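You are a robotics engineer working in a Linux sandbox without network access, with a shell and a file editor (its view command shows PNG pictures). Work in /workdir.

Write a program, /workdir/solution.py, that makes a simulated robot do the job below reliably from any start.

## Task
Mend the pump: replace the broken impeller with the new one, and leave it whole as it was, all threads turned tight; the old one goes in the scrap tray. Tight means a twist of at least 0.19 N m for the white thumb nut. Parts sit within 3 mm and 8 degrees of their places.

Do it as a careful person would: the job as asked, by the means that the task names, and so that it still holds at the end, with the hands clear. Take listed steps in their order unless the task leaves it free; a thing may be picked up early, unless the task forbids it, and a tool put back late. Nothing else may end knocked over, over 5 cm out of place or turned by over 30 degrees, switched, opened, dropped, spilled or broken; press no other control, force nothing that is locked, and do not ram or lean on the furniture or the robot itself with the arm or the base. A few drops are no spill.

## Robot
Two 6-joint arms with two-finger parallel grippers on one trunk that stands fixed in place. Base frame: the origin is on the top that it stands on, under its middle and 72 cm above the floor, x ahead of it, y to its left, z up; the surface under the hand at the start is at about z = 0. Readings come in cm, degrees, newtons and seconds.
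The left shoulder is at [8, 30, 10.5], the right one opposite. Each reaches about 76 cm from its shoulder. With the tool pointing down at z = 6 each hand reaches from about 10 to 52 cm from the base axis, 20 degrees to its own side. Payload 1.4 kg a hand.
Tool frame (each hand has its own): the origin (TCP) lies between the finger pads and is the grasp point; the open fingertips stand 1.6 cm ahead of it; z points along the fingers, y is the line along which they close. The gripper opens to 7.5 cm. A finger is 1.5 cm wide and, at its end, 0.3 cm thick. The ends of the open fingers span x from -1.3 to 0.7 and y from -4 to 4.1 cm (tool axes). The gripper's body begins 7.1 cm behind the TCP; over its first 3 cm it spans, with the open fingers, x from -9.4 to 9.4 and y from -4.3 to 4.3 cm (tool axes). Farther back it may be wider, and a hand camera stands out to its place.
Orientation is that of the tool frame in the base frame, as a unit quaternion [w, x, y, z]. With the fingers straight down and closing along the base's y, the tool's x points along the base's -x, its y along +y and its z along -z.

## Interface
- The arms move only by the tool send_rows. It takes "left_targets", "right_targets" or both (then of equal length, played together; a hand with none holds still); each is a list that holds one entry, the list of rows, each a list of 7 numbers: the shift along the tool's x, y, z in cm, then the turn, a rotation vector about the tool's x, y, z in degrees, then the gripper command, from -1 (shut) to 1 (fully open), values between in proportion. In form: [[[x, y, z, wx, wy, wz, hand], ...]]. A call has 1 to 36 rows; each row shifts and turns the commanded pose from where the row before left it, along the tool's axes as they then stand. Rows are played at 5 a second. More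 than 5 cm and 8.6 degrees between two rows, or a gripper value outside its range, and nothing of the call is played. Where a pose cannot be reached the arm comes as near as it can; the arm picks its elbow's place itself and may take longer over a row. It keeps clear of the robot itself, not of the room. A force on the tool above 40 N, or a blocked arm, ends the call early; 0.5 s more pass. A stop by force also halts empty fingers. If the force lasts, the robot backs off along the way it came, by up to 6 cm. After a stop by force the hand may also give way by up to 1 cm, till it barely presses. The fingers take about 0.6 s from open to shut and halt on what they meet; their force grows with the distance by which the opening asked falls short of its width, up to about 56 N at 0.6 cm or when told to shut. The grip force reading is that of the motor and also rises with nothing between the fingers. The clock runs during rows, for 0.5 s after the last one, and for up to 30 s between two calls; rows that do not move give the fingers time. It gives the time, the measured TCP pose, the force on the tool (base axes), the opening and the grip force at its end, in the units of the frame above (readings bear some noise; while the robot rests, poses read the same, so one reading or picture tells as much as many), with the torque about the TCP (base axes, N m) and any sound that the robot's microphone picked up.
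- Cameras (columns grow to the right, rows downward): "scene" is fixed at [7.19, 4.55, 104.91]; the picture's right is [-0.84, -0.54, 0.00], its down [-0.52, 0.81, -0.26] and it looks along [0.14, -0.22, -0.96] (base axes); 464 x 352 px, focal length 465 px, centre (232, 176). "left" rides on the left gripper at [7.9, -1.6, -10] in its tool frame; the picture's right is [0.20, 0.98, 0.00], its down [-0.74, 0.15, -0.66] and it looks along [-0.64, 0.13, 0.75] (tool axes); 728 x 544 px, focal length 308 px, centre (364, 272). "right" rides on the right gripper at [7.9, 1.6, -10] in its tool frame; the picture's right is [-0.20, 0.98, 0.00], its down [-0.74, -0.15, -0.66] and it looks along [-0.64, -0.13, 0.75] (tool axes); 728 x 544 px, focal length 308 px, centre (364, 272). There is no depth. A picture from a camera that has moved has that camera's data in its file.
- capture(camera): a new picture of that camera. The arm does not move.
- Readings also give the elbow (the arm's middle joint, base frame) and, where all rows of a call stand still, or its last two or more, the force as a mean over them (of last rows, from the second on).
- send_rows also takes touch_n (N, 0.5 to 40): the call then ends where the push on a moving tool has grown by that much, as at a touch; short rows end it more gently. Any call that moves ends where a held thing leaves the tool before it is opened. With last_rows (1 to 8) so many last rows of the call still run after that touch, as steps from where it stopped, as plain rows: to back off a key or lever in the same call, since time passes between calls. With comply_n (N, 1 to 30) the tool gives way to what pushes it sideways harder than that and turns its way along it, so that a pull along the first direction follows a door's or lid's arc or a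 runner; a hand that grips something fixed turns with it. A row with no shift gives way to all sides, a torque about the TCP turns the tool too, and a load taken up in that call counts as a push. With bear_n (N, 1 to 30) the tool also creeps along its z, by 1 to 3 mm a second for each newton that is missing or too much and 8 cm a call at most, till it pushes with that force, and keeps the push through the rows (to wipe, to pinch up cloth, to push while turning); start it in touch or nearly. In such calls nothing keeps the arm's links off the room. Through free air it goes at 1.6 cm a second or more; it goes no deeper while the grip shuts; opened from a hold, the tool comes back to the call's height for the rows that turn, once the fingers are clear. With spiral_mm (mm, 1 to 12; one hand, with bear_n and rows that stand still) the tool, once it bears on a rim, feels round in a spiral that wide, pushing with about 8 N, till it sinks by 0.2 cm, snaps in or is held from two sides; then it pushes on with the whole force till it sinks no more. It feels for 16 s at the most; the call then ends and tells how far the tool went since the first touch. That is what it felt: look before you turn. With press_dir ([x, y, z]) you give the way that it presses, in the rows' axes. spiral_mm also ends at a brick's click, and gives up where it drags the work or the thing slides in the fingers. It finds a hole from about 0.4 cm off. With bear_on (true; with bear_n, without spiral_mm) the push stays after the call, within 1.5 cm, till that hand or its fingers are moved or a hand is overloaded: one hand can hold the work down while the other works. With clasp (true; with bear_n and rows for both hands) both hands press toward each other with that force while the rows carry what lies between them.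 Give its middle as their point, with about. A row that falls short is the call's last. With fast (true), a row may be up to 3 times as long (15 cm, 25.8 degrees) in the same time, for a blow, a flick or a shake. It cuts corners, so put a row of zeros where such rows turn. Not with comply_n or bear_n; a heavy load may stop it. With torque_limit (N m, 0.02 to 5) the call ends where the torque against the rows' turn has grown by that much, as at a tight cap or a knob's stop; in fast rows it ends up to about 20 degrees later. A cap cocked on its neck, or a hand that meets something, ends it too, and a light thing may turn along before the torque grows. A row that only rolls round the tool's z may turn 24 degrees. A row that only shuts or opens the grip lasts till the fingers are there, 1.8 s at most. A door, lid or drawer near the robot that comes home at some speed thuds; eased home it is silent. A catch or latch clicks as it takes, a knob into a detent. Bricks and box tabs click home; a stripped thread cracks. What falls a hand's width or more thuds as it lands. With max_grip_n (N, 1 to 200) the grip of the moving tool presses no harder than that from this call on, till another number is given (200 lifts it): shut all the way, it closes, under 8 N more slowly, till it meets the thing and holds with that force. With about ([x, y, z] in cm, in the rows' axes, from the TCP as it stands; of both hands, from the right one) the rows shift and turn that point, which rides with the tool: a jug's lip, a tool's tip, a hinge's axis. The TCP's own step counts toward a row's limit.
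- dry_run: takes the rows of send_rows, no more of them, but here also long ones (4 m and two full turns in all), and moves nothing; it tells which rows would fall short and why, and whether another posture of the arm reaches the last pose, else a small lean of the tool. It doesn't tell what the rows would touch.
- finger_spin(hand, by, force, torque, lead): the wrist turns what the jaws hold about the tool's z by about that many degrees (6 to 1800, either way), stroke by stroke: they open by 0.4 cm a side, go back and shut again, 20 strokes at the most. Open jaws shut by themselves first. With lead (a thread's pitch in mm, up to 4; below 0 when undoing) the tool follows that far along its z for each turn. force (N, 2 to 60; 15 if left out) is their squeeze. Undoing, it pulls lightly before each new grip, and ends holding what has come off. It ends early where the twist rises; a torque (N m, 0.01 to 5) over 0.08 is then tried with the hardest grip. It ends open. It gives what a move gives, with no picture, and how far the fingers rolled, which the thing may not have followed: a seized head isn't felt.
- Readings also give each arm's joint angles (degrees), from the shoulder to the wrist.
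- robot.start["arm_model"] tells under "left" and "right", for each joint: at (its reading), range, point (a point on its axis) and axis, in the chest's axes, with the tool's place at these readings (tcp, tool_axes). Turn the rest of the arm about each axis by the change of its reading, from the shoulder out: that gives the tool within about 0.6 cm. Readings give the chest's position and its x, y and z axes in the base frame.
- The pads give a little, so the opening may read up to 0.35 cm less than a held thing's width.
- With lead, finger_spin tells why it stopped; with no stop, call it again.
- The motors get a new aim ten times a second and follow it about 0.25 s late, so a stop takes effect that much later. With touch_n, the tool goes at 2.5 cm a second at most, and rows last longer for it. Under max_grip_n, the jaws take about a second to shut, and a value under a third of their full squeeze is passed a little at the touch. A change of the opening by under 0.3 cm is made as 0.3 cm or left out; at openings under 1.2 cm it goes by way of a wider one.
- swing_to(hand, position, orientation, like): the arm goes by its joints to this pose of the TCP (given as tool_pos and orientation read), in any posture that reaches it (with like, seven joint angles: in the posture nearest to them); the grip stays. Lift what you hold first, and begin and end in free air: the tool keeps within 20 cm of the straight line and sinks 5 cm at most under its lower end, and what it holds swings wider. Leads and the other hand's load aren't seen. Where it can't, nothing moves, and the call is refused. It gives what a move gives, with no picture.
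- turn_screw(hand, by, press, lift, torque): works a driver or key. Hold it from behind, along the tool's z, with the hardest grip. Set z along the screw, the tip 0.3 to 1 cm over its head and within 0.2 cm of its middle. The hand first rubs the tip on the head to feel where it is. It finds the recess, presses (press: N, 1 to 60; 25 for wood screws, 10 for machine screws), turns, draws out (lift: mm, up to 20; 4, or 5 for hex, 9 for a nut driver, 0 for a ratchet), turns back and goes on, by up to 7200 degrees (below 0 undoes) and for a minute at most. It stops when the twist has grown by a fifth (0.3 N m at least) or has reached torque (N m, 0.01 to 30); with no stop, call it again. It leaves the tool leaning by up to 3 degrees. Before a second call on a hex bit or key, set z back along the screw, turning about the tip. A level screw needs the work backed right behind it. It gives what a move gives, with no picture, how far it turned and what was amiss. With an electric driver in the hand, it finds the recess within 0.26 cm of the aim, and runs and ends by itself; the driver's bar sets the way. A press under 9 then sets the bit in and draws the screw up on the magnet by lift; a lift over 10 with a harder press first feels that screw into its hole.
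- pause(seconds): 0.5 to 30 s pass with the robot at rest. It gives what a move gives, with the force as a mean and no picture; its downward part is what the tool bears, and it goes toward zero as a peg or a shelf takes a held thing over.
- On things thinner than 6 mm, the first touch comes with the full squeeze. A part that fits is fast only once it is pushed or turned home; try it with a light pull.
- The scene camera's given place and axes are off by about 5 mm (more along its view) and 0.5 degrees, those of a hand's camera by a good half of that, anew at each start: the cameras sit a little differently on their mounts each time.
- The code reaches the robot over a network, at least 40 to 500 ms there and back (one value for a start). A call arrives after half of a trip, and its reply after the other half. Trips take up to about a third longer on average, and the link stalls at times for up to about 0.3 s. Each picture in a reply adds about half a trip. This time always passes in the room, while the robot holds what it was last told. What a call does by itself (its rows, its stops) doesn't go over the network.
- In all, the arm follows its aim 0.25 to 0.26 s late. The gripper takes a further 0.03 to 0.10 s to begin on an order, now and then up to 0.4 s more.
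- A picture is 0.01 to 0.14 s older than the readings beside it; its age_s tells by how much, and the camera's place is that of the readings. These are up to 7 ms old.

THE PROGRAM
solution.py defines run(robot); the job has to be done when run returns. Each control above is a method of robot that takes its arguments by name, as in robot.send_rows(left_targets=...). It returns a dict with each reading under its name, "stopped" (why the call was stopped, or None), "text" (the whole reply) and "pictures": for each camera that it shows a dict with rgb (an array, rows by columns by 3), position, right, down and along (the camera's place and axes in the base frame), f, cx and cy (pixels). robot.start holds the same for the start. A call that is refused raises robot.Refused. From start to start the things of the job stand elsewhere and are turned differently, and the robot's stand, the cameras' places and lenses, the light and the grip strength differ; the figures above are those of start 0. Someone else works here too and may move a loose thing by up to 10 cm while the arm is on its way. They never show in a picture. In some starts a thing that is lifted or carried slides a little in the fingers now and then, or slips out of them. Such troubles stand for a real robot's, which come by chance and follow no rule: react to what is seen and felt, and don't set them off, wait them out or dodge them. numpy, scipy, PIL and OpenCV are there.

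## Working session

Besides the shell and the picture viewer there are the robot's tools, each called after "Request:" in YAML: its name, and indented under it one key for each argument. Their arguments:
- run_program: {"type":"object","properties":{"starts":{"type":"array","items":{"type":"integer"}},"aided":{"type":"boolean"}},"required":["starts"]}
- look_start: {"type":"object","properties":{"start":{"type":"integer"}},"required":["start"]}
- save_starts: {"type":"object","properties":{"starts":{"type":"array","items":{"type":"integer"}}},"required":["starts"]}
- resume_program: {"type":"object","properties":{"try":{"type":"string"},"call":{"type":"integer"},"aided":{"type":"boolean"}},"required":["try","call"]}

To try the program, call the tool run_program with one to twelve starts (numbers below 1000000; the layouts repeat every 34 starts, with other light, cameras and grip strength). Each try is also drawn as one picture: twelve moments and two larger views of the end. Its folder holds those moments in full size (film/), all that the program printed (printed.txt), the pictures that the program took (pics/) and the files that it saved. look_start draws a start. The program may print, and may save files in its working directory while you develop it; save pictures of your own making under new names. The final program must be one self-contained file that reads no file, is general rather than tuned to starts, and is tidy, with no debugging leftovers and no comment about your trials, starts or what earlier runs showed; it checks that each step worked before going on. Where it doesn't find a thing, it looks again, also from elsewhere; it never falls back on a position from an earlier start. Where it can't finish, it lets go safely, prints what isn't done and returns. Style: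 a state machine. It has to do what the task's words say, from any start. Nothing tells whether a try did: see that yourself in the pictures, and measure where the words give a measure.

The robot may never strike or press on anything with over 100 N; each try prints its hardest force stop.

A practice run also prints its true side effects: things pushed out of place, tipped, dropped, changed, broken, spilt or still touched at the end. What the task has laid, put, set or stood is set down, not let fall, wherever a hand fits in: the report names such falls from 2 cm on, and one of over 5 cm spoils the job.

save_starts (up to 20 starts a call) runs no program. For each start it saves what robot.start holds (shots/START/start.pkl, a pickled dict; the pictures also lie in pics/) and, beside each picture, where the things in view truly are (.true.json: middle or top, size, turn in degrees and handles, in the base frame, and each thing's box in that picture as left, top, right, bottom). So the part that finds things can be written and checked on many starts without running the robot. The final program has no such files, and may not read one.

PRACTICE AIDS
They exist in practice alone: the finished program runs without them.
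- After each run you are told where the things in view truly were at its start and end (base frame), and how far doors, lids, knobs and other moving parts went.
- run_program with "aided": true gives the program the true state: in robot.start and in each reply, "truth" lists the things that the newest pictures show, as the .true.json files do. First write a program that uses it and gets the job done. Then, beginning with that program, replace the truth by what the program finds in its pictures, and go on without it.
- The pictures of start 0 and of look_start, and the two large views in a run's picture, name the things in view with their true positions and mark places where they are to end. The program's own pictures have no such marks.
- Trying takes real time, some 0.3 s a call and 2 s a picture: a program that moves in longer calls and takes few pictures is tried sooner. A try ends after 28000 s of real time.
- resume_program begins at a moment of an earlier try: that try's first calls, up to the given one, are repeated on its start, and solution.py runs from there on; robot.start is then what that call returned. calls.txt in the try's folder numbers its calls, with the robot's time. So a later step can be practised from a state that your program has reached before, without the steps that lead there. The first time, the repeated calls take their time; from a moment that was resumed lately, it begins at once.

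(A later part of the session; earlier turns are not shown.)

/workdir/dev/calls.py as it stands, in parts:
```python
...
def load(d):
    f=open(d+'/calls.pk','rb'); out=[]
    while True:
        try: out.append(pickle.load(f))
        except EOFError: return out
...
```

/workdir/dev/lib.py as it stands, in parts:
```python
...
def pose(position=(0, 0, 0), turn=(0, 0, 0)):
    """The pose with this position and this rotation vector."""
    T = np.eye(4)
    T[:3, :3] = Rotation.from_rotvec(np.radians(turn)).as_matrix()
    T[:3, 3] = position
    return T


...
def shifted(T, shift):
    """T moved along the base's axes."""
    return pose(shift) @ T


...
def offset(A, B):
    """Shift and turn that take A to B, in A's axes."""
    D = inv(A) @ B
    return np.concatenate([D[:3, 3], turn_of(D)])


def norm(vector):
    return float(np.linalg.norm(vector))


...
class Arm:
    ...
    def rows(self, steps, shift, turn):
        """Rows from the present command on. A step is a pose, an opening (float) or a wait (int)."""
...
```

```bash
cd /workdir; cat src/g_job.py; cat dev/mock.py; cat dev/ed.py
```

```text
# ---------------------------------------------------------------- the job, as a state machine

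class Job:
    """Each state is a method that does one step, checks it and gives the next state.

    When a step fails, the recovery states bring hands and parts into order and then take it up again.
    """

    TRIES = 7

    def __init__(self, robot):
        self.robot, self.bench = robot, Bench()
        self.workers = [Fitter(Arm(robot, side), self.bench) for side in ("right", "left")]
        self.main, self.helper = self.workers
        self.main.other, self.helper.other = self.helper, self.main
        self.done = set()           # the parts that are where they are to end
        self.surveyed = False       # whether the pump and the trays are known to be where they were seen
        self.state = self.survey
        self.step = self.fetch_spare  # the state of the job itself that is due
        self.failures = 0

    def run(self):
        while self.state:
            log("STATE", self)
            try:
                working = self.state == self.step
                self.state = self.state()
                if working:
                    self.step, self.failures = self.state, 0
            except (Trouble, self.robot.Refused) as trouble:
                print(f"{self.state.__name__}: {trouble}")
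                self.surveyed &= not isinstance(trouble, Moved)
                self.failures += 1
                self.state = self.back_off if self.failures < self.TRIES else self.give_up

    def use(self, worker):
        """Make way for an arm."""
        worker.other.park()
        worker.unfold()
        worker.check_camera()
        return worker

    def fetch(self, part, worker, for_pump=True):
        """Have an arm pick a part up; if it lies beyond that arm's reach, the other sets it nearer."""
        self.bring_near(part, worker)
        self.use(worker).pick_up(part, for_pump)

    def bring_near(self, part, worker):
        if not worker.reaches(part.spot, part):
            self.use(worker.other).pick_up(part, for_pump=False)
            worker.other.lay_down(worker)

    # ---- getting ready

    def survey(self):
        """Find the things on the table, moving the arms where they hide one."""
        bench, first = self.bench, self.bench.leaflet is None or self.bench.shelf is None
        missing = [bench.find_pump, bench.scrap.find, bench.spares.find] + [bench.find_leaflet] * first
        for worker, inward in [(None, 0), *((worker, inward) for inward in (0, 30, 60) for worker in self.workers)]:
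            if worker and (worker.arm.side == "right" or bench.shelf is not None):
                worker.stand_by(inward, 20)
            for camera in ["scene"] + ([worker.arm.side] if inward else []):
                view = View(self.robot.capture(camera=camera)["pictures"][camera])
                missing = [find for find in missing if not find(view)]
                if first:
                    bench.place_shelf()
                if not missing:
                    return self.get_ready
        raise Moved("the pump, the leaflet or a tray is not to be seen")

    def get_ready(self):
        """Give the pump to the nearer arm, and calibrate that arm on it."""
        bench, from_afar = self.bench, self.bench.pump
        self.main, self.helper = sorted(self.workers, key=lambda w: norm(bench.pump[:2, 3] - w.arm.base))
        for worker in self.workers:
            worker.waiting = worker.arm.body(worker.arm.solve(worker.folded_pose(worker.rest_azimuth)))
        self.use(self.main).calibrate()
        shift = (*(bench.pump - from_afar)[:2, 3], 0)
        for tray in (bench.scrap, bench.spares):
            tray.place = shifted(tray.place, shift) if norm(shift) < 3.5 else tray.place
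        if bench.new.gripped is None:
            bench.new.place = bench.spares.place @ pose((0, 0, Tray.FLOOR))
        self.surveyed = True
        return self.put_in_order

    def scrap_spot(self, worker):
        """A spot in the scrap tray that this arm reaches, or None."""
        centre = self.bench.scrap.place[:2, 3]
        spots = (centre - polar(nearer, worker.outward(centre)) for nearer in (0, 2))
        return next((spot for spot in spots if worker.reaches(spot, self.bench.old)), None)

    def fetch_spare(self):
        """Get the new impeller within the main arm's reach, and plan where the other parts will lie."""
        bench = self.bench
        self.bring_near(bench.new, self.main)
        self.use(self.main)
        if self.scrap_spot(self.main) is None:
            self.main.free_spot(bench.old, self.helper)
        for part in (bench.cover, *bench.nuts, bench.cap):
            self.main.free_spot(part)
            log("berth", part.berth)
        return self.take_off_nut

    # ---- taking the pump apart

    def take_off_nut(self):
        nut = next((nut for nut in self.bench.nuts if nut.fitted), None)
        if nut is None:
            return self.take_off_cover
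        self.use(self.main).unscrew(nut)
        self.main.lay_down()
        return self.take_off_nut

    def lay_aside(self, part, other=None):
        if part.fitted:
            self.use(self.main).take_out(part)
            self.main.lay_down(other)

    def take_off_cover(self):
        self.lay_aside(self.bench.cover)
        return self.take_off_cap

    def take_off_cap(self):
        self.lay_aside(self.bench.cap)
        return self.scrap_old_impeller

    def scrap_old_impeller(self):
        old, tray = self.bench.old, self.bench.scrap
        worker = next((w for w in (self.main, self.helper) if self.scrap_spot(w) is not None), None)
        if worker is None:
            raise Moved("the scrap tray is out of reach")
        if worker is self.helper:
            self.lay_aside(old, self.helper)
        if old.fitted:
            self.use(worker).take_out(old)
        elif not tray.holds(old):
            self.fetch(old, worker, for_pump=False)
        for _ in range(3):
            if worker.load:
                spot = self.scrap_spot(worker)
                if spot is None or not tray.find(worker.hold_over(spot)):
                    raise Moved("the scrap tray is not where it was")
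                if outside_box(tray.place, (*spot, 0), 2.8, 2.8) < 0:
                    worker.set_down(spot)
        if worker.load or not tray.holds(old):
            raise Trouble("the old impeller is not in the scrap tray")
        self.done.add(old)
        return self.fit_new_impeller

    # ---- putting it together

    def put_on(self, part, push):
        if part.fitted:
            self.use(self.main).take_out(part)
            self.main.lay_down()
        self.fetch(part, self.main)
        self.main.fit_in(push)
        if not self.main.is_home(part):
            raise Trouble(f"the {part.name} is not home")
        self.done.add(part)

    def fit_new_impeller(self):
        self.put_on(self.bench.new, 8)
        return self.fit_cap

    def fit_cap(self):
        self.put_on(self.bench.cap, 28)
        return self.fit_cover

    def fit_cover(self):
        self.put_on(self.bench.cover, 8)
        return self.screw_on_nut

    def screw_on_nut(self):
        nut = next((nut for nut in self.bench.nuts if nut not in self.done), None)
        if nut is None:
            return self.stand_clear
        main = self.use(self.main)
        if nut.fitted and self.failures > 2:
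            main.unscrew(nut)
            main.lay_down()
        if nut.fitted:
            main.reach_down_to(nut, *main.swing(nut)[1:])
        else:
            self.fetch(nut, main)
            main.start_thread()
        main.run_down(nut)
        main.tighten(nut)
        if not main.is_home(nut) and nut.undone > 300:
            raise Trouble(f"{nut.name} is not home")
        self.done.add(nut)
        return self.screw_on_nut

    def stand_clear(self):
        for worker in self.workers:
            worker.park()
        print("The pump is mended.")

    # ---- when a step has failed

    def back_off(self):
        for worker in self.workers:
            if worker.arm.mount is not None and not worker.parked:
                worker.back_off()
        return self.put_in_order if self.surveyed else self.survey

    def put_in_order(self):
        """Empty the hands, find any lost part, and take it out of the way if it lies on the pump or in a tray."""
        bench = self.bench
        for worker in self.workers:
            if worker.load:
                self.use(worker).lay_down()
        for part in bench.parts:
            if part.lost:
                workers = sorted(self.workers, key=lambda w: w.parked)
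                if not any(self.use(worker).search(part) for worker in workers):
                    raise Trouble(f"the {part.name} is not to be found")
            tray = {bench.old: bench.scrap, bench.new: bench.spares}.get(part)
            if part.fallen and part.place is not None and bench.floor(part.spot) > 0 and not (tray and tray.holds(part)):
                self.fetch(part, self.main, for_pump=False)
                self.main.lay_down()
        return self.step

    def give_up(self):
        """Set down what the hands hold, take them away and say what is left to do."""
        for worker in self.workers:
            if worker.arm.mount is None:
                continue
            with suppress(Trouble, self.robot.Refused):
                if worker.load:
                    worker.back_off()
                if worker.load:
                    worker.lay_down()
            with suppress(Trouble, self.robot.Refused):
                if worker.load:
                    worker.let_down(self.bench.floor(worker.grip[:2, 3]))
                worker.back_off()
                worker.park()
        left = [part.name for part in self.bench.parts if part not in self.done]
        print(f"Stopped at {self.step.__name__}. Not done: {', '.join(left) or 'taking the hands away'}.")


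def run(robot):
    Job(robot).run()
"""Offline control-flow check: perfect arm, perfect vision, crude contacts. usage: mock.py layouts..."""
import sys,os,io,time,traceback,contextlib
from t16 import *
import lib
lib.KEEP[0]=False; lib.checkpoint=lambda *a,**k:None
_log=[]
def mlog(tag,x=None,*a):
    _log.append((tag,x.state.__name__ if type(x).__name__=='Job' else ''))
lib.log=mlog
class Mock:
    Refused=type("Refused",(Exception,),{})
    def __init__(s,i,tight=True):
        s.start=mk(i).start; s.r=dict(s.start); s.t=0; s.n=0; s.tight=tight; s.held=False; s.notes=[]; s.minapart=99; s.minshelf=99
    def bind(s,job):
        s.job=job; s.W={w.arm.side:w for w in job.workers}; s.T={k:w.arm.read.copy() for k,w in s.W.items()}; s.J={k:w.arm.joints.copy() for k,w in s.W.items()}
    def capture(s,camera):
        p=dict(s.start['pictures'][camera]); s.t+=0.6; s.n+=1
        if camera!='scene':
            C=s.T[camera]@s.W[camera].arm.given_mount; p.update(position=C[:3,3],right=C[:3,0],down=C[:3,1],along=C[:3,2])
        return dict(s.r,pictures={camera:p})
    def send_rows(s,**k):
        side='left' if 'left_targets' in k else 'right'; rows=k[side+'_targets'][0]; w=s.W[side]; a=w.arm; b=s.job.bench; T=s.T[side]; s.n+=1
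        assert 1<=len(rows)<=36; m=3 if k.get('fast') else 1; stop=None; r={x:v for x,v in s.r.items() if 'out of reach' not in x}; gap=r[side+'_finger_gap']
        s.held&=side==s.job.main.arm.side; tq=0
        for row in rows:
            if norm(row[:3])>5*m or norm(row[3:6])>8.6*m: raise s.Refused('row too long')
            N=T@pose(row[:3],row[3:6]); j=a.solve(N); s.t+=0.2
            if j is None or a.margin(j)<0: r['out of reach']=1; s.notes.append(f'OOR {s.job.state.__name__} {side} {f6(N)} {j}'); break
            up=(N-T)[2,3]; P=w.load
            if P and k.get('touch_n') and up<0 and P.lowest(N@P.held)<b.floor((N@P.held)[:2,3]): stop='touch'; break
            if P is b.cap and k.get('touch_n') and up>0 and s.tight and not (s.held and k['touch_n']>25) and (N@P.held)[2,3]<9.9 and b.old.fitted: stop='touch'; break
            T=N; s.J[side]=j; o=s.W['left' if side=='right' else 'right']
            if b.shelf is not None and not w.arm.chain(j)[0][2,2]>-0.6: 
                sr=b.shelf_room(a.body(j))
                if sr<s.minshelf: s.minshelf=sr; s.where=[f.name for f in traceback.extract_stack()[-7:-3]]+[f6(T),int(np.argmin(np.linalg.norm(np.maximum(b.shelf-a.body(j)[:,:3],0),axis=1)-a.body(j)[:,3]))]
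            s.minapart=min(s.minapart,apart(a.body(j),o.arm.body(s.J[o.arm.side])))
            want=(row[6]+1)*3.75
            near=[p for p in b.parts if p is P or (p.fitted or p.place is not None) and norm(apply(b.pump@p.seat if p.fitted else p.place,(0,0,p.hold))-(T@inv(LEANING))[:3,3])<1.2] if b.pump is not None else []
            gap=max([want]+[p.width for p in near])
            for nut in b.nuts:
                if nut in near and nut.fitted and gap<2.5:
                    nut._u=getattr(nut,'_u',0)-row[5]*(-1)*(-1) if False else getattr(nut,'_u',0)+turn_of(T@inv(T@inv(pose(row[:3],row[3:6]))))[2]
                    tq=0.07+0.0135*max(-nut._u,0)
                    if k.get('torque_limit') and tq>k['torque_limit']: stop='torque'; nut._u=0
            if stop: break
        if k.get('bear_n'):
            if w.load:
                P=w.load; h=(T@P.held)[2,3]-P.seat[2,3]-b.pump[2,3]-(0.6 if P in b.nuts else 0); T=shifted(T,(0,0,-h)); P._u=2160-120
            else: T=shifted(T,(0,0,-1.2)); s.held=True
            s.J[side]=a.solve(T)
        s.T[side]=T; q=Rotation.from_matrix(T[:3,:3]).as_quat(); ja=np.zeros(7); ja[list(a.JOINTS)]=s.J[side]; s.t+=0.8
        r.update({side+'_tool_pos':T[:3,3],side+'_orientation':[q[3],*q[:3]],side+'_joint angles':ja,side+'_finger_gap':gap,side+'_wrist_torque':[0,0,tq],'stopped':stop,'clock':s.t,'text':''})
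        s.r=r; return r
good=lambda place:Fit(place,100,.9,.9)
View.find=lambda s,o,prior,*a,**k:good(prior)
View.locate=lambda s,o,prior,*a,**k:good(prior)
Bench.is_part=lambda *a:True
def comes_off(s):
    n=min(s.bench.nuts,key=lambda n:norm(s.stud(n)-s.grip[:3,3])); return getattr(n,'_u',0)>=2160
Fitter.comes_off=comes_off
def play(i,**k):
    R=Mock(i,**k); J=Job(R); R.bind(J); v,T=shot(i); b=J.bench
    def fp(view): b.pump=T['drain pump body']; return True
    def fl(view): b.leaflet=T['pump leaflet']@upright(0,0,0,90)@upright(-9.65,0,0); return True
    def ft(tray,n):
        def f(view): tray.place=upright(*T[n][:2,3],0,yaw_of(T[n])); return R.n>1 or i%2 or tray is b.spares
        return f
    b.find_pump,b.find_leaflet,b.scrap.find,b.spares.find=fp,fl,ft(b.scrap,'scrap tray'),ft(b.spares,'blue spares tray')
    out=io.StringIO(); t=time.time()
    try:
        with contextlib.redirect_stdout(out): J.run()
    except Exception: traceback.print_exc()
    print(i,f'sim {R.t:.0f}s calls {R.n} cpu {time.time()-t:.0f}s apart {R.minapart:.1f} shelf {R.minshelf:.1f}',out.getvalue().replace('\n',' | ')[:400],R.notes[:2],R.where if R.minshelf<2.3 else "",flush=True)
if __name__=='__main__':
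    for i in map(int,sys.argv[1:]): play(i)
def sub(f,a,b):
    f='/workdir/src/'+f+'.py' if '/' not in f else f
    s=open(f).read(); assert s.count(a)==1,(f,s.count(a),a); open(f,'w').write(s.replace(a,b))
def cut(f,a,b,new):
    f='/workdir/src/'+f+'.py' if '/' not in f else f
    s=open(f).read(); assert s.count(a)==1,(f,s.count(a),a); i=s.index(a); j=s.index(b,i+1) if b else len(s); open(f,'w').write(s[:i]+new+s[j:])
```

```bash
cd /workdir; cat dev/t31.py; echo ------; cat dev/t33.py; echo ------; cat dev/t35.py; echo -----; cat dev/t28.py; echo ----; cat dev/t30.py; echo; cat build.sh; cat dev/calls.py; ls runs | tail -15
```

```text
from lib import *
from calls import load
import sys
def rd(o,s):
    w,x,y,z=o[s+'_orientation']; return pose(o[s+'_tool_pos'],np.degrees(Rotation.from_quat([x,y,z,w]).as_rotvec()))
for d in sys.argv[1:]:
    C={}; tag={}
    for n,name,k,o,p in load(d):
        if name!='send_rows': continue
        s='right' if 'right_targets' in k else 'left'; rows=k[s+'_targets'][0]
        R=rd(o,s)
        if s not in C: C[s]=R; continue
        for r in rows: C[s]=C[s]@pose(r[:3],r[3:6])
        stop=o['stopped'] or next((key for key in o if "out of reach" in key),None)
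        e=offset(R,C[s])
        if stop or 'bear_n' in k:
            if 'bear_n' in k: print(n,s[0],'BEAR',k['bear_n'],k.get('spiral_mm',''),'cmd-read',e,(stop or '')[:50])
            C[s]=R; tag[s]=3 if 'bear_n' in k else 0
        elif tag.get(s) and not any(rows[-1][:6]) and len(rows)>3 and np.linalg.norm(o[s+'_force'])<6:
            print('    ',n,'free cmd-read',e); tag[s]-=1
------
from t30 import *
import time
V={340:154,361:164,372:176,60:158,343:170,348:168,353:157,342:174,357:176,344:168}
V[353],V[357]=176,157
ims=[]
for s,n in V.items():
    f=glob.glob(f'runs/022_start{s}/v{n}_pump.pkl')
    if not f: print('none',s); continue
    v,d=loadv(f[0]); J=job(f'runs/022_start{s}/state_{"1*" }_take_off_cap.pk' if 0 else sorted(glob.glob(f'runs/022_start{s}/state_*take_off_cap.pk'))[0]); B=Bench(); B.pump=J.bench.pump
    for p in B.parts: p.fitted=p in (B.old,)
    sh=B.pump_outline(); t=time.time()
    sight=apply(B.pump,sh.middle)-v.eye; sight/=norm(sight)
    steps=[(*(sight*dd),*st[3:]) for dd in np.arange(-3,3.1,1) for st in spread_over(tilt=np.arange(-9,10,3),yaw=(-8,-4,0,4,8))]
    fit=v.find(sh,B.pump,(3,3,3,8,8,8),110,steps,20)
    print(s,round(fit.score,2),round(fit.support,2),fit.count,displacement(B.pump,fit.place,sh.middle),'old',displacement(B.pump,d['P'],sh.middle),'eye z',round(v.eye[2],1),round(time.time()-t,1))
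    im=draw(v,[(sh,fit.place)],2); c=np.clip(v.project(apply(fit.place,(0,0,5))).astype(int)*2,260,v.size*2-260); ims.append(im[c[1]-260:c[1]+260,c[0]-260:c[0]+260])
while len(ims)%4: ims.append(0*ims[0])
save('/tmp/m.png',cv2.resize(np.vstack([np.hstack(ims[i:i+4]) for i in range(0,len(ims),4)]),None,fx=.8,fy=.8,interpolation=cv2.INTER_AREA))
------
from t30 import *
import re,os
num=r'(-?\d+\.?\d*)'
def P6(m):
    x,y,z,a,b,c=map(float,m); return pose((x,y,z),(a,b,0))@upright(0,0,0,c)
F6=r'\('+' '.join([num]*3)+r' \| '+' '.join([num]*3)+r'\)'
def data(pat):
    out=[]
    for d in sorted(glob.glob(pat)):
        calls={c[0]:c for c in load(d)}; L=open(d+'/log.txt').read().split('\n'); last=None; gripped=None; T=None
        truth={}; 
        for n in sorted(calls):
            if calls[n][3].get('truth'): T=calls[n][3]['truth']
            truth[n]=T
        for i,l in enumerate(L):
            m=re.match(r'  #(\d+) see (thumb nut|cap|cover|new impeller|old impeller|pump)[^(]*'+F6,l)
            if m: last=(m[2],P6(m.groups()[2:])) 
            m=re.match(r'  #(\d+) t=\S+ shut '+F6,l)
            if m:
                gripped=None
                if last[0]!='pump':
                    B=Bench(); part={'thumb nut':B.nuts[0],'cap':B.cap,'cover':B.cover,'new impeller':B.new,'old impeller':B.old}[last[0]]
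                    h=inv(P6(m.groups()[1:])@LEANING)@last[1]; h[1,3]-=apply(h,(0,0,part.hold+.6))[1]; gripped=(part,h,last[1][2,3])
            if ' touch ' in l or 'stroke' in l: gripped=None
            m=re.match(r'  #(\d+) see load',l)
            if m and gripped and os.path.exists(f'{d}/v{int(m[1]):03d}_pump.pkl'):
                n=int(m[1]); v,_=loadv(f'{d}/v{n:03d}_load.pkl'); P=loadv(f'{d}/v{n:03d}_pump.pkl')[1]['P']; part=gripped[0]
                est=apply(v.tool@gripped[1],(0,0,part.height/2))
                body=[t for t in truth[n] if 'body' in t['name']]
                key={'thumb':'nut','cap':'cap','cover':'cover','new':'new','old':'broken'}[part.name.split()[0]]
                c=[t for t in truth[n] if key in t['name'] and 'centre' in t and 'goal' not in t['name']]
                if not body or not c: continue
                Tp=upright(*body[0]['centre'][:2],0,body[0]['yaw']); Tp=Tp@upright(0,0,0,yaw_of(P)-yaw_of(Tp))
                pts=[apply(P@inv(Tp),t['centre']) for t in c]; p=min(pts,key=lambda p:norm(p-est))
                out.append(dict(d=d[5:],n=n,v=v,part=part,gripped=gripped[1],z0=gripped[2],true=p))
    return out
if __name__=='__main__':
    D=[x for x in data('runs/022_start*') if x['part'].small]; print(len(D))
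    def sight(x):
        s=apply(x['v'].tool@x['gripped'],x['part'].outline.middle)-x['v'].eye; return s/norm(s)
    def along(x,ds): return [(*(sight(x)*d),0,0,0) for d in ds]
    E={'prior':lambda x,v,o,p:v.judge(o,p),
       'floor':lambda x,v,o,p:v.judge(o,shifted(p,sight(x)*x['z0']/-sight(x)[2])),
       'firm':lambda x,v,o,p:v.find(o,p,(.2,.2,.06,.3,.3,1),10),
       'rigid':lambda x,v,o,p:v.find(o,p,(.3,.3,.02,.3,.3,1),10),
       'rigidfloor':lambda x,v,o,p:v.find(o,shifted(p,sight(x)*x['z0']/-sight(x)[2]),(.3,.3,.02,.3,.3,1),10),
       'mid':lambda x,v,o,p:v.find(o,p,(.3,.3,.15,.3,.3,1),10,along(x,(-.5,-.25,0,.25,.5))),
       'free':lambda x,v,o,p:v.find(o,p,(.5,.5,.5,.3,.3,1),10,along(x,(-.5,-.25,0,.25,.5))),
       'tilt':lambda x,v,o,p:v.find(o,p,(.5,.5,.5,4,4,1),10,along(x,(-.5,-.25,0,.25,.5)))}
    for kind in('thumb','cap'):
      S=[x for x in D if x['part'].name.startswith(kind)]; print(kind,len(S),'z0',np.mean([x['z0'] for x in S]),np.std([x['z0'] for x in S]))
      for k,f in E.items():
        R=[]
        for x in S:
            fit=f(x,x['v'],x['part'].outline,x['v'].tool@x['gripped']); e=apply(fit.place,(0,0,.75))-x['true']; G=x['v'].tool@inv(LEANING)
            R.append([*(G[:3,:3].T@e),fit.support])
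        R=np.array(R); h=np.hypot(R[:,0],R[:,1]); print(f'  {k:10s} mean',R.mean(0),'sd',R.std(0)[:3],'horiz rms %.2f p90 %.2f max %.2f'%(np.sqrt((h**2).mean()),np.percentile(h,90),h.max()))
-----
from t17 import *
rng=np.random.default_rng(0)
for i in range(34):
    J=setup(i); b=J.bench; m,h=J.main,J.helper; P0=b.pump; t=time.time(); o=f'{i} {m.arm.side[0]} {P0[:2,3].round(0)}'
    for k in range(6):
        b.pump=P0@upright(*rng.normal(0,1.0*(k>0),2),0,rng.normal(0,6*(k>0))); P=b.pump[:2,3]
        for roll in m.ROLLS:
            yaw=m.outward(P)+roll
            if not m.can_reach(P,(9.8,13.3),yaw): continue
            tool=gripping(*P,9.8,yaw); way=h.way_to_rim(tool)
            if way:
                T=way[-1]; ob=m.arm.body(m.arm.solve(tool))
                o+=f' | {roll:3d} t{wrap(bearing(T[:2,2])-h.outward(P)):3.0f} l{180-tilt_of(T):.0f} r{h.room(T,ob):.1f}'; break
        else: o+=' | NONE'
    print(o,f'{time.time()-t:.0f}s',flush=True)
----
from lib import *
import lib,pickle,base64,zlib,io,sys,glob
from calls import load
class U(pickle.Unpickler):
    def find_class(s,m,n): return getattr(lib,n) if m=='sol' else super().find_class(m,n)
def job(f): return U(open(sorted(glob.glob(f))[-1],'rb')).load()[0]
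if __name__=='__main__':
  for s,ns in ((344,(175,178,181)),(373,(158,159))):
    J=job(f'runs/022_start{s}/state_*take_off_cap.pk'); a=J.workers[1].arm; print('shelf',J.bench.shelf,'leaflet',f6(J.bench.leaflet))
    for n,name,k,o,p in load(f'runs/022_start{s}'):
        if n in ns:
            j=np.array(o['left_joint angles'])[list(Arm.JOINTS)]; T,ax,pv=a.chain(j); b=a.body(j)
            d=np.linalg.norm(np.maximum(J.bench.shelf-b[:,:3],0),axis=1)-b[:,3]
            print(n,j,'\n',pv[2:],T[:3,3],'closest',d.min(),d.argmin(),b[d.argmin()])

#!/bin/bash
# ./build.sh            -> final solution.py (log lines stripped)
# ./build.sh x1 x2 ...  -> dev solution.py (core + hook + dev files)
cd /workdir
cat src/*.py > dev/core.py
cat dev/core.py dev/hook.py > dev/lib.py
if [ $# -gt 0 ]; then cat dev/lib.py > solution.py; for f in "$@"; do cat dev/$f.py >> solution.py; done
else grep -vE '^\s*log\(' dev/core.py | python3 -c "import sys;print(sys.stdin.read().rstrip())" > solution.py; fi
python3 -c "import ast;ast.parse(open('solution.py').read())"
import pickle,sys,numpy as np
np.set_printoptions(suppress=True,precision=1,linewidth=220)
def load(d):
    f=open(d+'/calls.pk','rb'); out=[]
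    while True:
        try: out.append(pickle.load(f))
        except EOFError: return out
if __name__=='__main__':
    d,a,b=sys.argv[1],int(sys.argv[2]),int(sys.argv[3])
    for n,name,k,o,p in load(d):
        if a<=n<=b and name=='send_rows':
            s='right' if 'right_targets' in k else 'left'
            ex={x:v for x,v in o.items() if not x.startswith(('clock','left_','right_','chest','text','truth','pictures','stopped'))}
            print(n,o['clock'],s[0],len(k[s+'_targets'][0]),{x:v for x,v in k.items() if 'targets' not in x},o[s+'_tool_pos'],np.array(o[s+'_joint angles'])[[0,1,3,4,5,6]],o[s+'_force'],o[s+'_finger_gap'],(o['stopped'] or '')[:60],str(ex)[:200] if ex else '')
020_start349
020_start351
020_start361
022_start340
022_start342
022_start343
022_start344
022_start348
022_start349
022_start353
022_start357
022_start361
022_start372
022_start373
022_start60
```

```bash
cd /workdir; python3 dev/t31.py runs/022_start340 runs/022_start357 | cut -c1-170 | head -90; grep -h "drawn" runs/022_start*/log.txt | cut -c1-200 | head -50
```

```text
211 r BEAR 5  cmd-read [-0.4  0.2 -0.7 -0.5 -0.5  0.4] 
212 r BEAR 8  cmd-read [-0.8 -0.  -3.1  0.  -0.1 -0.1] 
     213 free cmd-read [ 0.3  0.1 -0.2 -0.1  0.7 -0. ]
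     216 free cmd-read [ 0.1 -0.3  0.3  0.8  0.2  0.3]
     218 free cmd-read [ 0.2 -0.3  0.3  0.8  0.2  0.4]
229 r BEAR 5  cmd-read [-0.  -0.  -0.4  0.   0.2 -0.5] 
230 r BEAR 8 4 cmd-read [-0.   0.1 -0.  -0.   2.1  0.1] 
     231 free cmd-read [-0.4 -0.1 -0.1  0.4 -0.9 -0.1]
     233 free cmd-read [-0.8 -0.1 -0.   0.4 -2.   0.8]
     234 free cmd-read [-0.7 -0.1 -0.1  0.4 -1.8  0.5]
239 r BEAR 5  cmd-read [-0.8 -0.  -0.2  0.1 -1.8  0.2] 
240 r BEAR 8 4 cmd-read [ 0.   0.1 -0.   0.8  1.9 -0.6] 
     241 free cmd-read [-0.5  0.2 -0.1 -0.5 -1.1  0.1]
     243 free cmd-read [-0.8  0.2 -0.1 -0.4 -2.2  1.3]
     244 free cmd-read [-0.9  0.3 -0.1 -0.5 -2.3  1. ]
257 r BEAR 5  cmd-read [-0.8  0.3 -0.4 -1.1 -1.9  0. ] 
258 r BEAR 8 4 cmd-read [-0.   0.1 -0.   0.9  1.9  0.3] 
     259 free cmd-read [-0.4  0.1 -0.2 -0.4 -1.1  0. ]
     260 free cmd-read [-0.4  0.1 -0.2 -0.4 -1.1  0. ]
     261 free cmd-read [-0.4  0.9 -0.4 -1.6 -0.5  0.7]
284 r BEAR 5  cmd-read [-0.4 -0.2 -0.9 -0.9 -0.1 -0.6] 
285 r BEAR 28  cmd-read [-0.4 -0.1 -0.7  0.   0.5  0.3] 
     286 free cmd-read [ 0.2  0.1 -0.8  0.1  0.2  0.2]
     289 free cmd-read [-0.1 -0.3 -0.5  0.5 -0.4  0.7]
     291 free cmd-read [-0.1 -0.2 -0.5  0.3 -0.7  0.6]
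307 r BEAR 5  cmd-read [-0.1  0.1 -1.2  0.2 -0.3  0.2] 
308 r BEAR 8 4 cmd-read [-0.1  0.  -1.5  0.4  1.2 -0.3] stopped in row 5 (right hand): it sank and bears a
309 r BEAR 8  cmd-read [-0.   0.   0.   0.1  0.4  0.1] 
     310 free cmd-read [ 0.  -0.  -0.2 -0.  -0.1  0.1]
     313 free cmd-read [-0.4  0.1  0.  -0.2 -0.8 -0.5]
     316 free cmd-read [-0.1  0.1 -0.4  0.2 -0.3  0. ]
367 r BEAR 5  cmd-read [-0.1 -0.1 -0.3 -0.1  0.5 -0.3] 
368 r BEAR 8 4 cmd-read [-0.3  0.2 -0.2  0.3  0.7  0.3] 
     370 free cmd-read [-0.4 -0.2 -0.3  0.5 -0.9  0.6]
     372 free cmd-read [-0.5  0.2 -0.2  0.3 -1.4 -0.3]
     375 free cmd-read [-0.1 -0.1 -0.3 -0.1 -0.2  1.4]
425 r BEAR 5  cmd-read [-0.6 -0.1 -0.5  0.4 -0.1  2.6] 
     429 free cmd-read [-0.2  0.1 -0.1 -0.3 -0.2 -0.3]
     432 free cmd-read [-0.  -0.1 -0.1  0.5 -0.4  1.4]
     433 free cmd-read [-0.2  0.1 -0.2 -0.2 -0.1 -0.3]
503 r BEAR 5  cmd-read [-0.6 -0.  -0.1 -0.2 -1.   0.9] 
504 r BEAR 8 4 cmd-read [-0.1  0.  -0.2 -1.8 -0.   0.4] 
     505 free cmd-read [ 0.3 -0.3 -0.4  1.3  1.  -0.1]
     508 free cmd-read [ 0.4 -0.8 -0.3  2.2  1.6 -1. ]
     509 free cmd-read [ 0.4 -0.8 -0.4  2.2  1.5 -1. ]
519 r BEAR 5  cmd-read [ 0.3 -0.7 -0.6  2.1  1.3 -0.4] 
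520 r BEAR 8 4 cmd-read [-0.1 -0.  -0.  -1.8  0.4  0. ] 
     521 free cmd-read [-0.3 -0.4 -0.3  1.  -0.6 -0.2]
     524 free cmd-read [-0.3 -0.7 -0.2  1.6 -1.  -0.3]
     525 free cmd-read [-0.4 -0.6 -0.2  1.7 -1.  -0.7]
530 r BEAR 5  cmd-read [-0.4 -0.6 -0.4  1.3 -0.5 -0.6] 
531 r BEAR 8 4 cmd-read [-0.  -0.1 -0.  -1.2  0.5  0.4] 
     532 free cmd-read [-0.2 -0.2 -0.2  1.  -0.5 -0.4]
     535 free cmd-read [-0.4 -0.5 -0.2  1.8 -1.1 -0.5]
     536 free cmd-read [-0.4 -0.5 -0.2  1.6 -0.9 -0.4]
540 r BEAR 5  cmd-read [-0.4 -0.6 -0.3  1.4 -0.7 -0.5] 
541 r BEAR 8 4 cmd-read [-0.1 -0.  -0.  -0.8  0.9  0.4] 
     542 free cmd-read [-0.3 -0.2 -0.2  0.9 -0.5 -0.2]
     543 free cmd-read [-0.1 -0.1 -0.2  0.6 -0.3 -0.1]
     544 free cmd-read [-0.5  0.1 -0.2  0.  -1.2  1. ]
610 r BEAR 5  cmd-read [-0.  -0.  -0.3 -0.4 -0.1  0.1] 
611 r BEAR 8 4 cmd-read [-0.   0.  -0.  -0.7 -0.6 -0.5] 
     612 free cmd-read [ 0.1 -0.1 -0.3  0.5  0.2  0. ]
     615 free cmd-read [ 0.1 -0.4 -0.2  1.3  0.5 -0.2]
     616 free cmd-read [ 0.2 -0.4 -0.3  1.2  0.6 -0.3]
625 r BEAR 5  cmd-read [ 0.2 -0.4 -0.5  1.2  0.7  0.1] 
626 r BEAR 8 4 cmd-read [-0.2 -0.  -0.2 -1.2  0.1 -0.6] 
     627 free cmd-read [-0.1 -0.1 -0.3  0.6 -0.3 -0.2]
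     630 free cmd-read [-0.  -0.5 -0.2  1.4 -0.5 -0.2]
     631 free cmd-read [ 0.  -0.6 -0.3  1.8 -0.6 -0.2]
637 r BEAR 5  cmd-read [-0.2 -0.4 -0.5  1.4 -0.3  0.3] 
638 r BEAR 8 4 cmd-read [-0.2  0.  -0.2 -1.3  1.8  0. ] 
     642 free cmd-read [-0.5 -0.6 -0.2  1.2 -1.3 -0.7]
     645 free cmd-read [-0.1 -0.  -0.3  0.4 -0.1  1.3]
     646 free cmd-read [-0.5 -0.  -0.2  0.3 -1.3 -0.1]
159 r BEAR 20  cmd-read [-0.6  1.9 -0.7  9.5 -1.2  1.4] 
     162 free cmd-read [ 2.1 -0.4  2.2 -5.6  0.9  7.2]
     163 free cmd-read [ 2.1 -0.2  2.2 -5.7  0.8  7.2]
207 l BEAR 5  cmd-read [-0.3  0.2 -1.3 -0.3 -0.7 -0.9] 
208 l BEAR 8  cmd-read [-0.9  0.  -2.9 -0.3  0.2  0.2] 
     209 free cmd-read [ 0.3  0.1 -0.5 -0.3  0.7  0.3]
     212 free cmd-read [ 0.3 -0.4 -0.2  0.9 -0.1  0.9]
     214 free cmd-read [ 0.4 -0.4 -0.1  0.9  0.1  0.9]
231 l BEAR 5  cmd-read [-0.2 -0.2 -1.1  0.8 -0.1  0.9] 
232 l BEAR 28  cmd-read [-0.2  0.1 -0.6 -0.1  0.6 -0.1] 
     233 free cmd-read [ 0.1 -0.1 -1.1  0.1 -0.1 -0. ]
     236 free cmd-read [-0.4 -0.1 -1.  -0.5 -0.7 -1. ]
     238 free cmd-read [-0.2 -0.2 -0.8 -0.4 -0.3 -0.6]
252 l BEAR 5  cmd-read [-0.3 -0.  -2.3  0.2 -0.7 -0.7] 
253 l BEAR 8  cmd-read [-0.3  0.  -0.8 -0.   0.4  0.1] 
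  #126 t=382.9 drawn (22.04 -16.52 10.61 | 0.2 -0.4 40.7) lag=[-0.08  0.01  0.19] F=[ 0.5  0.4 -2.2] Tz=-0.06 gap=3.33   | body[21.5,-16.0,5.2]y-35t0 cover[22.2,-15.1,11.3]y-35t0 cap[21.5,-16.0,10.3]y
  #143 t=411.9 drawn (21.99 -16.58 10.09 | -0.1 0.3 40.3) lag=[0. 0. 0.] F=[ 0.9 -0.2  2.1] Tz=-0.01 gap=1.54 stopped in row 5 (right hand): the force on the tool changed by as muc {'heard': 'pop'} | 
  #181 t=496.2 drawn (22.06 -16.41 9.76 | -0.2 -0.0 41.1) lag=[-0.02 -0.02 -0.03] F=[-1.2 -2.  -3.4] Tz=0.02 gap=1.58   | body[21.5,-16.0,5.2]y-35t0 bro[21.5,-16.0,9.5]y-30t0
  #146 t=440.5 drawn (15.48 1.80 10.72 | -0.3 -0.0 -71.5) lag=[-0.07  0.03  0.11] F=[-0.5 -0.8 -1.9] Tz=0.03 gap=3.33   | body[14.7,2.4,5.2]y-85t0 cover[15.8,2.4,11.4]y-85t0 cap[14.7,2.4,10.3]y-85t0
  #163 t=473.8 drawn (15.47 1.95 10.07 | -0.2 0.1 -71.7) lag=[0. 0. 0.] F=[-1.5  3.8 -3.1] Tz=0.02 gap=1.53 stopped in row 8 (left hand): the force on the tool changed by as much  | body[14.7,2.4,5.2]
  #177 t=508.1 drawn (15.46 1.71 12.46 | -0.9 -0.1 -71.9) lag=[-0.05  0.21  0.01] F=[ 0.   0.6 -2.2] Tz=-0.01 gap=1.53  {'heard': 'pop'} | body[14.7,2.4,5.2]y-85t0 cap[14.8,2.2,12.7]y-86t1 bro[14.7,2.
  #197 t=549.7 drawn (15.34 1.95 9.45 | -0.2 -0.2 -71.5) lag=[-0.05  0.02  0.35] F=[-0.6 -0.1 -2.8] Tz=-0.04 gap=1.63   | body[14.7,2.4,5.2]y-85t0 bro[14.7,2.4,9.1]y-86t0
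  #149 t=442.0 drawn (25.66 -6.67 10.37 | -0.2 -0.0 49.9) lag=[ 0.09 -0.04  0.33] F=[ 0.2  0.2 -2.9] Tz=0.02 gap=3.4   | body[26.7,-6.6,5.2]y-100t0 cover[27.7,-6.7,11.2]y-100t0 cap[26.7,-6.6,10.3]y-10
  #166 t=471.5 drawn (25.69 -6.74 9.96 | -0.6 -0.2 49.3) lag=[0. 0. 0.] F=[ 0.9  0.2 -0.2] Tz=0.01 gap=1.6 stopped in row 7 (right hand): the force on the tool changed by as muc  | body[26.7,-6.6,5.2]
  #173 t=489.9 drawn (25.84 -6.72 12.20 | -0.0 -0.4 49.2) lag=[-0.13 -0.05  0.17] F=[ 0.7  0.9 -2.1] Tz=-0.01 gap=1.6  {'heard': 'pop'} | body[26.7,-6.6,5.2]y-100t0 cap[26.7,-6.6,12.5]y-100t0 bro[26.7
  #192 t=525.1 drawn (25.83 -6.78 9.69 | 0.2 0.6 50.0) lag=[-0.18 -0.03  0.17] F=[-1.8 -0.8 -2.7] Tz=-0.01 gap=1.66   | body[26.7,-6.6,5.2]y-100t0 bro[26.7,-6.6,9.4]y-101t0
  #147 t=445.5 drawn (22.32 -13.90 10.60 | 0.1 -0.2 44.8) lag=[ 0.03 -0.18  0.17] F=[-0.1 -1.3 -1.8] Tz=0.0 gap=3.39   | body[23.1,-13.9,5.2]y-133t0 cover[23.9,-14.5,11.4]y-132t0 cap[23.1,-13.9,10.3]y
  #164 t=476.4 drawn (22.25 -14.00 10.12 | 0.0 -0.0 44.4) lag=[0. 0. 0.] F=[ 0.3 -0.6  1.3] Tz=0.04 gap=1.57 stopped in row 7 (right hand): the force on the tool changed by as muc {'heard': 'pop'} | b
  #171 t=495.6 drawn (22.49 -13.89 12.24 | 0.4 -0.6 44.3) lag=[-0.22 -0.12  0.2 ] F=[-1.2 -1.  -0.9] Tz=0.03 gap=1.57   | body[23.1,-13.9,5.2]y-133t0 cap[23.3,-13.7,12.6]y-132t1 bro[23.1,-13.9,8.0]y-1
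  #140 t=455.8 drawn (23.00 19.30 10.74 | 0.1 -0.4 -32.7) lag=[-0.04  0.13  0.18] F=[ 0.  -0.1 -3. ] Tz=0.01 gap=3.37   | body[24.1,19.6,5.2]y-26t0 cover[24.7,20.6,11.3]y-25t0 cap[24.1,19.6,10.3]y-26t
  #157 t=491.1 drawn (22.81 19.44 9.93 | -0.1 0.4 -32.1) lag=[0. 0. 0.] F=[-0.3  0.1 -2.6] Tz=-0.02 gap=1.56 stopped in row 6 (left hand): the force on the tool changed by as much  | body[24.1,19.6,5.
  #171 t=528.7 drawn (23.07 19.36 12.32 | -0.5 -0.7 -31.9) lag=[-0.25  0.16 -0.03] F=[-1.5  1.  -2.3] Tz=0.02 gap=1.54  {'heard': 'pop'} | body[24.2,19.7,5.2]y-26t0 cap[24.4,19.6,12.7]y-16t1 bro[24.2,
  #191 t=574.7 drawn (22.93 19.52 9.58 | 0.0 -0.0 -32.2) lag=[-0.1  -0.01  0.14] F=[-0.5  0.5 -1.9] Tz=-0.02 gap=1.65   | body[24.2,19.7,5.2]y-26t0 bro[24.2,19.7,9.3]y-25t0
  #155 t=441.3 drawn (25.77 -11.69 10.57 | 0.1 0.5 43.2) lag=[-0.06  0.01  0.18] F=[-3.  -1.5 -2.2] Tz=-0.05 gap=3.38   | body[26.9,-11.5,5.2]y-80t0 cover[28.1,-11.4,11.3]y-81t0 cap[26.9,-11.5,10.3]y-
  #172 t=470.9 drawn (25.44 -11.77 10.00 | 0.1 0.4 43.3) lag=[0. 0. 0.] F=[ 1.3  2.1 -0.1] Tz=-0.04 gap=1.56 stopped in row 7 (right hand): the force on the tool changed by as muc  | body[26.9,-11.5,5
  #179 t=488.9 drawn (25.73 -11.79 12.36 | 0.7 -0.4 43.1) lag=[-0.2  -0.11  0.01] F=[ 0.6  0.2 -1.2] Tz=0.01 gap=1.56  {'heard': 'pop'} | body[26.9,-11.6,5.2]y-80t0 cap[27.1,-11.5,12.7]y-80t1 bro[26.9
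  #200 t=531.5 drawn (25.51 -11.82 9.46 | -0.0 0.5 42.8) lag=[-0.06 -0.07  0.25] F=[-2.  -1.3 -1.6] Tz=-0.04 gap=1.63   | body[26.9,-11.6,5.2]y-80t0 bro[27.0,-11.6,9.3]y-79t0
  #130 t=393.0 drawn (35.03 18.50 10.58 | -0.1 -0.2 -21.7) lag=[-0.   -0.05  0.19] F=[-0.1  0.4 -2.8] Tz=-0.02 gap=3.4   | body[35.1,18.9,5.2]y-113t0 cover[36.1,18.4,11.3]y-113t0 cap[35.1,18.9,10.3]y-
  #146 t=421.1 drawn (34.81 18.75 10.06 | 0.2 0.4 -21.7) lag=[0. 0. 0.] F=[-2.7  0.7  0. ] Tz=0.01 gap=1.58 stopped in row 6 (left hand): the force on the tool changed by as much  | body[35.1,18.9,5.2
  #160 t=455.1 drawn (35.10 18.60 12.59 | -0.1 -0.6 -21.9) lag=[-0.32  0.08 -0.11] F=[-0.6  0.6 -1.9] Tz=-0.05 gap=1.58  {'heard': 'pop'} | body[35.1,18.9,5.2]y-113t0 cap[35.4,18.8,12.8]y-113t1 bro[35
  #180 t=494.6 drawn (34.85 18.75 9.51 | -0.1 0.2 -21.5) lag=[-0.03 -0.01  0.15] F=[-0.1 -0.1 -0.5] Tz=0.0 gap=1.68   | body[35.1,18.9,5.2]y-113t0 bro[35.1,18.9,9.3]y-113t0
  #136 t=395.5 drawn (23.83 -11.33 10.45 | -0.0 -0.1 46.4) lag=[ 0.01 -0.27  0.18] F=[-1.7 -2.1 -2.8] Tz=-0.02 gap=3.4   | body[21.3,-11.5,5.2]y-136t0 cover[22.2,-12.2,11.3]y-135t0 cap[21.3,-11.5,10.3
  #153 t=423.8 drawn (23.55 -11.48 9.88 | -0.3 0.1 46.4) lag=[0. 0. 0.] F=[1.2 2.1 0.5] Tz=-0.02 gap=1.58 stopped in row 5 (right hand): the force on the tool changed by as muc  | body[21.3,-11.5,5.2]
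  #191 t=507.3 drawn (23.74 -11.45 9.69 | 0.4 -0.7 46.4) lag=[-0.01 -0.13  0.02] F=[-2.4 -2.  -1.3] Tz=0.06 gap=1.68   | body[21.3,-11.5,5.2]y-136t0 bro[21.4,-11.5,9.5]y-133t0
  #155 t=444.9 drawn (17.51 -9.92 10.37 | -0.4 -0.3 59.8) lag=[-0.04 -0.09  0.38] F=[-1.1 -2.6 -2.6] Tz=-0.01 gap=3.38   | body[18.7,-10.0,5.2]y-147t0 cover[19.4,-10.8,11.1]y-147t0 cap[18.7,-10.0,10.3
  #172 t=474.2 drawn (17.40 -10.08 10.06 | -1.0 0.2 60.5) lag=[0. 0. 0.] F=[-1.2 -2.   0.2] Tz=-0.03 gap=1.55 stopped in row 8 (right hand): the force on the tool changed by as muc  | body[18.7,-10.0,
  #179 t=494.6 drawn (17.58 -9.97 12.38 | -0.1 -1.2 60.8) lag=[-0.15 -0.16  0.07] F=[ 0.2 -1.5 -2. ] Tz=-0.01 gap=1.55  {'heard': 'pop'} | body[19.1,-11.6,5.2]y-150t0 cap[18.9,-9.9,12.6]y-146t3 bro[19
  #201 t=538.7 drawn (17.80 -11.82 9.47 | -0.4 0.2 60.2) lag=[-0.02 -0.03  0.17] F=[-0.8 -2.  -2.6] Tz=0.01 gap=1.66   | body[19.1,-11.6,5.2]y-150t0 bro[19.1,-11.6,9.3]y-155t0
  #131 t=404.2 drawn (37.60 -15.86 10.74 | -0.3 -0.7 24.6) lag=[-0.06 -0.14  0.11] F=[-2.4 -1.  -3. ] Tz=0.02 gap=3.37   | body[35.8,-16.0,5.2]y-85t0 cover[37.0,-15.8,11.4]y-85t0 cap[35.8,-16.0,10.3]y
  #148 t=435.2 drawn (37.23 -16.07 10.07 | -0.3 -0.4 24.0) lag=[0. 0. 0.] F=[3.6 2.3 1.3] Tz=-0.08 gap=1.53 stopped in row 7 (right hand): the force on the tool changed by as muc  | body[35.8,-16.0,5.
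  #176 t=490.9 drawn (36.43 -16.07 9.89 | 0.0 -0.4 24.4) lag=[0. 0. 0.] F=[4.3 2.2 1.5] Tz=0.04 gap=1.53 stopped in row 7 (right hand): the force on the tool changed by as muc {'hardest press of base,
  #196 t=529.6 drawn (35.30 -16.24 9.75 | -0.5 0.1 24.3) lag=[0. 0. 0.] F=[4.  1.3 0.2] Tz=0.03 gap=1.56 stopped in row 9 (right hand): the force on the tool changed by as muc {'hardest press of base,
  #220 t=581.0 drawn (34.47 -16.45 9.30 | -0.7 -0.1 25.2) lag=[-0.08 -0.13  0.21] F=[-2.7 -2.1 -1.8] Tz=0.02 gap=1.6  {'hardest press of base, trunk or arm so far': '44 N', 'stops so far': 4} | body[3
  #131 t=424.0 drawn (15.92 15.43 10.69 | -0.6 -0.5 -54.9) lag=[-0.02  0.06  0.25] F=[ 0.6  1.1 -2. ] Tz=-0.04 gap=3.38   | body[15.2,15.4,5.2]y-150t0 cover[15.7,14.3,11.3]y-149t0 cap[15.2,15.4,10.3]y
  #147 t=455.5 drawn (15.94 15.66 10.09 | -0.2 0.6 -55.4) lag=[0. 0. 0.] F=[ 0.8 -2.6 -0.4] Tz=0.0 gap=1.61 stopped in row 6 (left hand): the force on the tool changed by as much  | body[15.2,15.4,5.2
```

```bash
cd /workdir; cat > dev/t36.py <<'EOF'
from lib import *
from calls import load
import sys
def rd(o,s):
    w,x,y,z=o[s+'_orientation']; return pose(o[s+'_tool_pos'],np.degrees(Rotation.from_quat([x,y,z,w]).as_rotvec()))
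for mode in ('old','new'):
  E={}
  for d in sys.argv[1:]:
    C={}; tag={}
    for n,name,k,o,p in load(d):
        if name!='send_rows': continue
        s='right' if 'right_targets' in k else 'left'; rows=k[s+'_targets'][0]
        R=rd(o,s)
        if s not in C: C[s]=R; continue
        for r in rows: C[s]=C[s]@pose(r[:3],r[3:6])
        stop=o['stopped'] or next((key for key in o if "out of reach" in key),None)
        e=offset(R,C[s])
        if k.get('bear_on'): tag[s]=None; C[s]=R; continue
        if stop: C[s]=R; tag[s]=('stopbear' if 'bear_n' in k else 'stop',3)
        elif 'bear_n' in k:
            if mode=='old': C[s]=R
            else:
                push=C[s][:3,:3]@k['press_dir']; C[s]=shifted(C[s],push*(push@(R-C[s])[:3,3]+k['bear_n']/26))
            tag[s]=(f"bear{k['bear_n']}{'sp' if 'spiral_mm' in k else ''}",3)
        elif tag.get(s) and tag[s][1] and not any(rows[-1][:6]) and len(rows)>3 and np.linalg.norm(o[s+'_force'])<6:
            E.setdefault(tag[s][0],[]).append([*(R[:3,:3]@e[:3]),norm(e[3:])]); tag[s]=(tag[s][0],tag[s][1]-1)
  for k,v in sorted(E.items()):
    v=np.array(v); print(mode,k,len(v),'mean',v.mean(0).round(2),'rms',np.sqrt((v**2).mean(0)).round(2), 'max',np.abs(v).max(0).round(2))
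EOF
./build.sh xa; python3 dev/t36.py runs/022_start*; python3 - <<'EOF'
import sys; sys.path.insert(0,'/workdir/dev')
from calls import load
import glob,collections
c=collections.Counter()
for d in glob.glob('/workdir/runs/022_start*'):
    for n,name,k,o,p in load(d):
        if 'spiral_mm' in k: c[(o['stopped'] or '')[:100],str([x for x in o if not x.startswith(('clock','left_','right_','chest','text','truth','pictures','stopped','hardest','stops'))])[:150]]+=1
for k,v in c.items(): print(v,k)
EOF
```

```text
old bear14sp 3 mean [0.1 0.  0.3 0.7] rms [0.1 0.2 0.3 0.7] max [0.2 0.3 0.4 0.8]
old bear28 21 mean [-0.2 -0.2  0.7  0.7] rms [0.4 0.3 0.8 0.8] max [0.7 0.6 1.1 1.3]
old bear5 33 mean [-0.1 -0.   0.2  1.2] rms [0.2 0.1 0.2 1.2] max [0.4 0.3 0.4 2.2]
old bear8 45 mean [-0.1 -0.   0.1  0.9] rms [0.3 0.3 0.3 1. ] max [0.7 0.6 0.6 1.8]
old bear8sp 57 mean [0.2 0.1 0.3 1.6] rms [0.4 0.4 0.3 1.7] max [0.8 0.9 0.6 3.3]
old stop 361 mean [-0.1 -0.   0.1  1.1] rms [0.2 0.2 0.2 1.5] max [1.2 0.8 0.6 5.7]
new bear14sp 3 mean [ 0.  -0.  -0.2  0.5] rms [0.1 0.2 0.3 0.5] max [0.1 0.2 0.3 0.5]
new bear28 21 mean [-0.   0.1 -0.3  0.6] rms [0.3 0.2 0.4 0.6] max [0.6 0.6 0.7 1.1]
new bear5 33 mean [-0.1  0.1 -0.   2.1] rms [0.2 0.3 0.1 2.4] max [0.5 0.5 0.3 4.7]
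new bear8 45 mean [-0.1  0.1 -0.2  0.7] rms [0.2 0.2 0.2 0.7] max [0.5 0.4 0.6 1.4]
new bear8sp 57 mean [ 0.6  0.4 -0.   1.2] rms [0.9 0.8 0.1 1.5] max [2.4 2.6 0.3 4.2]
new stop 361 mean [-0.1 -0.   0.1  1.1] rms [0.2 0.2 0.2 1.5] max [1.2 0.8 0.6 5.7]
20 ('', '["right joints allow a turn about the tool\'s z of", \'the right tool went since the first touch\']')
6 ('stopped in row 5 (right hand): it sank and bears again, or is held from two sides; the commanded pos', '["right joints allow a turn about the tool\'s z of", \'the right tool went since the first touch\']')
1 ('stopped in row 5 (left hand): it sank and bears again, or is held from two sides; the commanded pose', '["left joints allow a turn about the tool\'s z of", \'the left tool went since the first touch\']')
```

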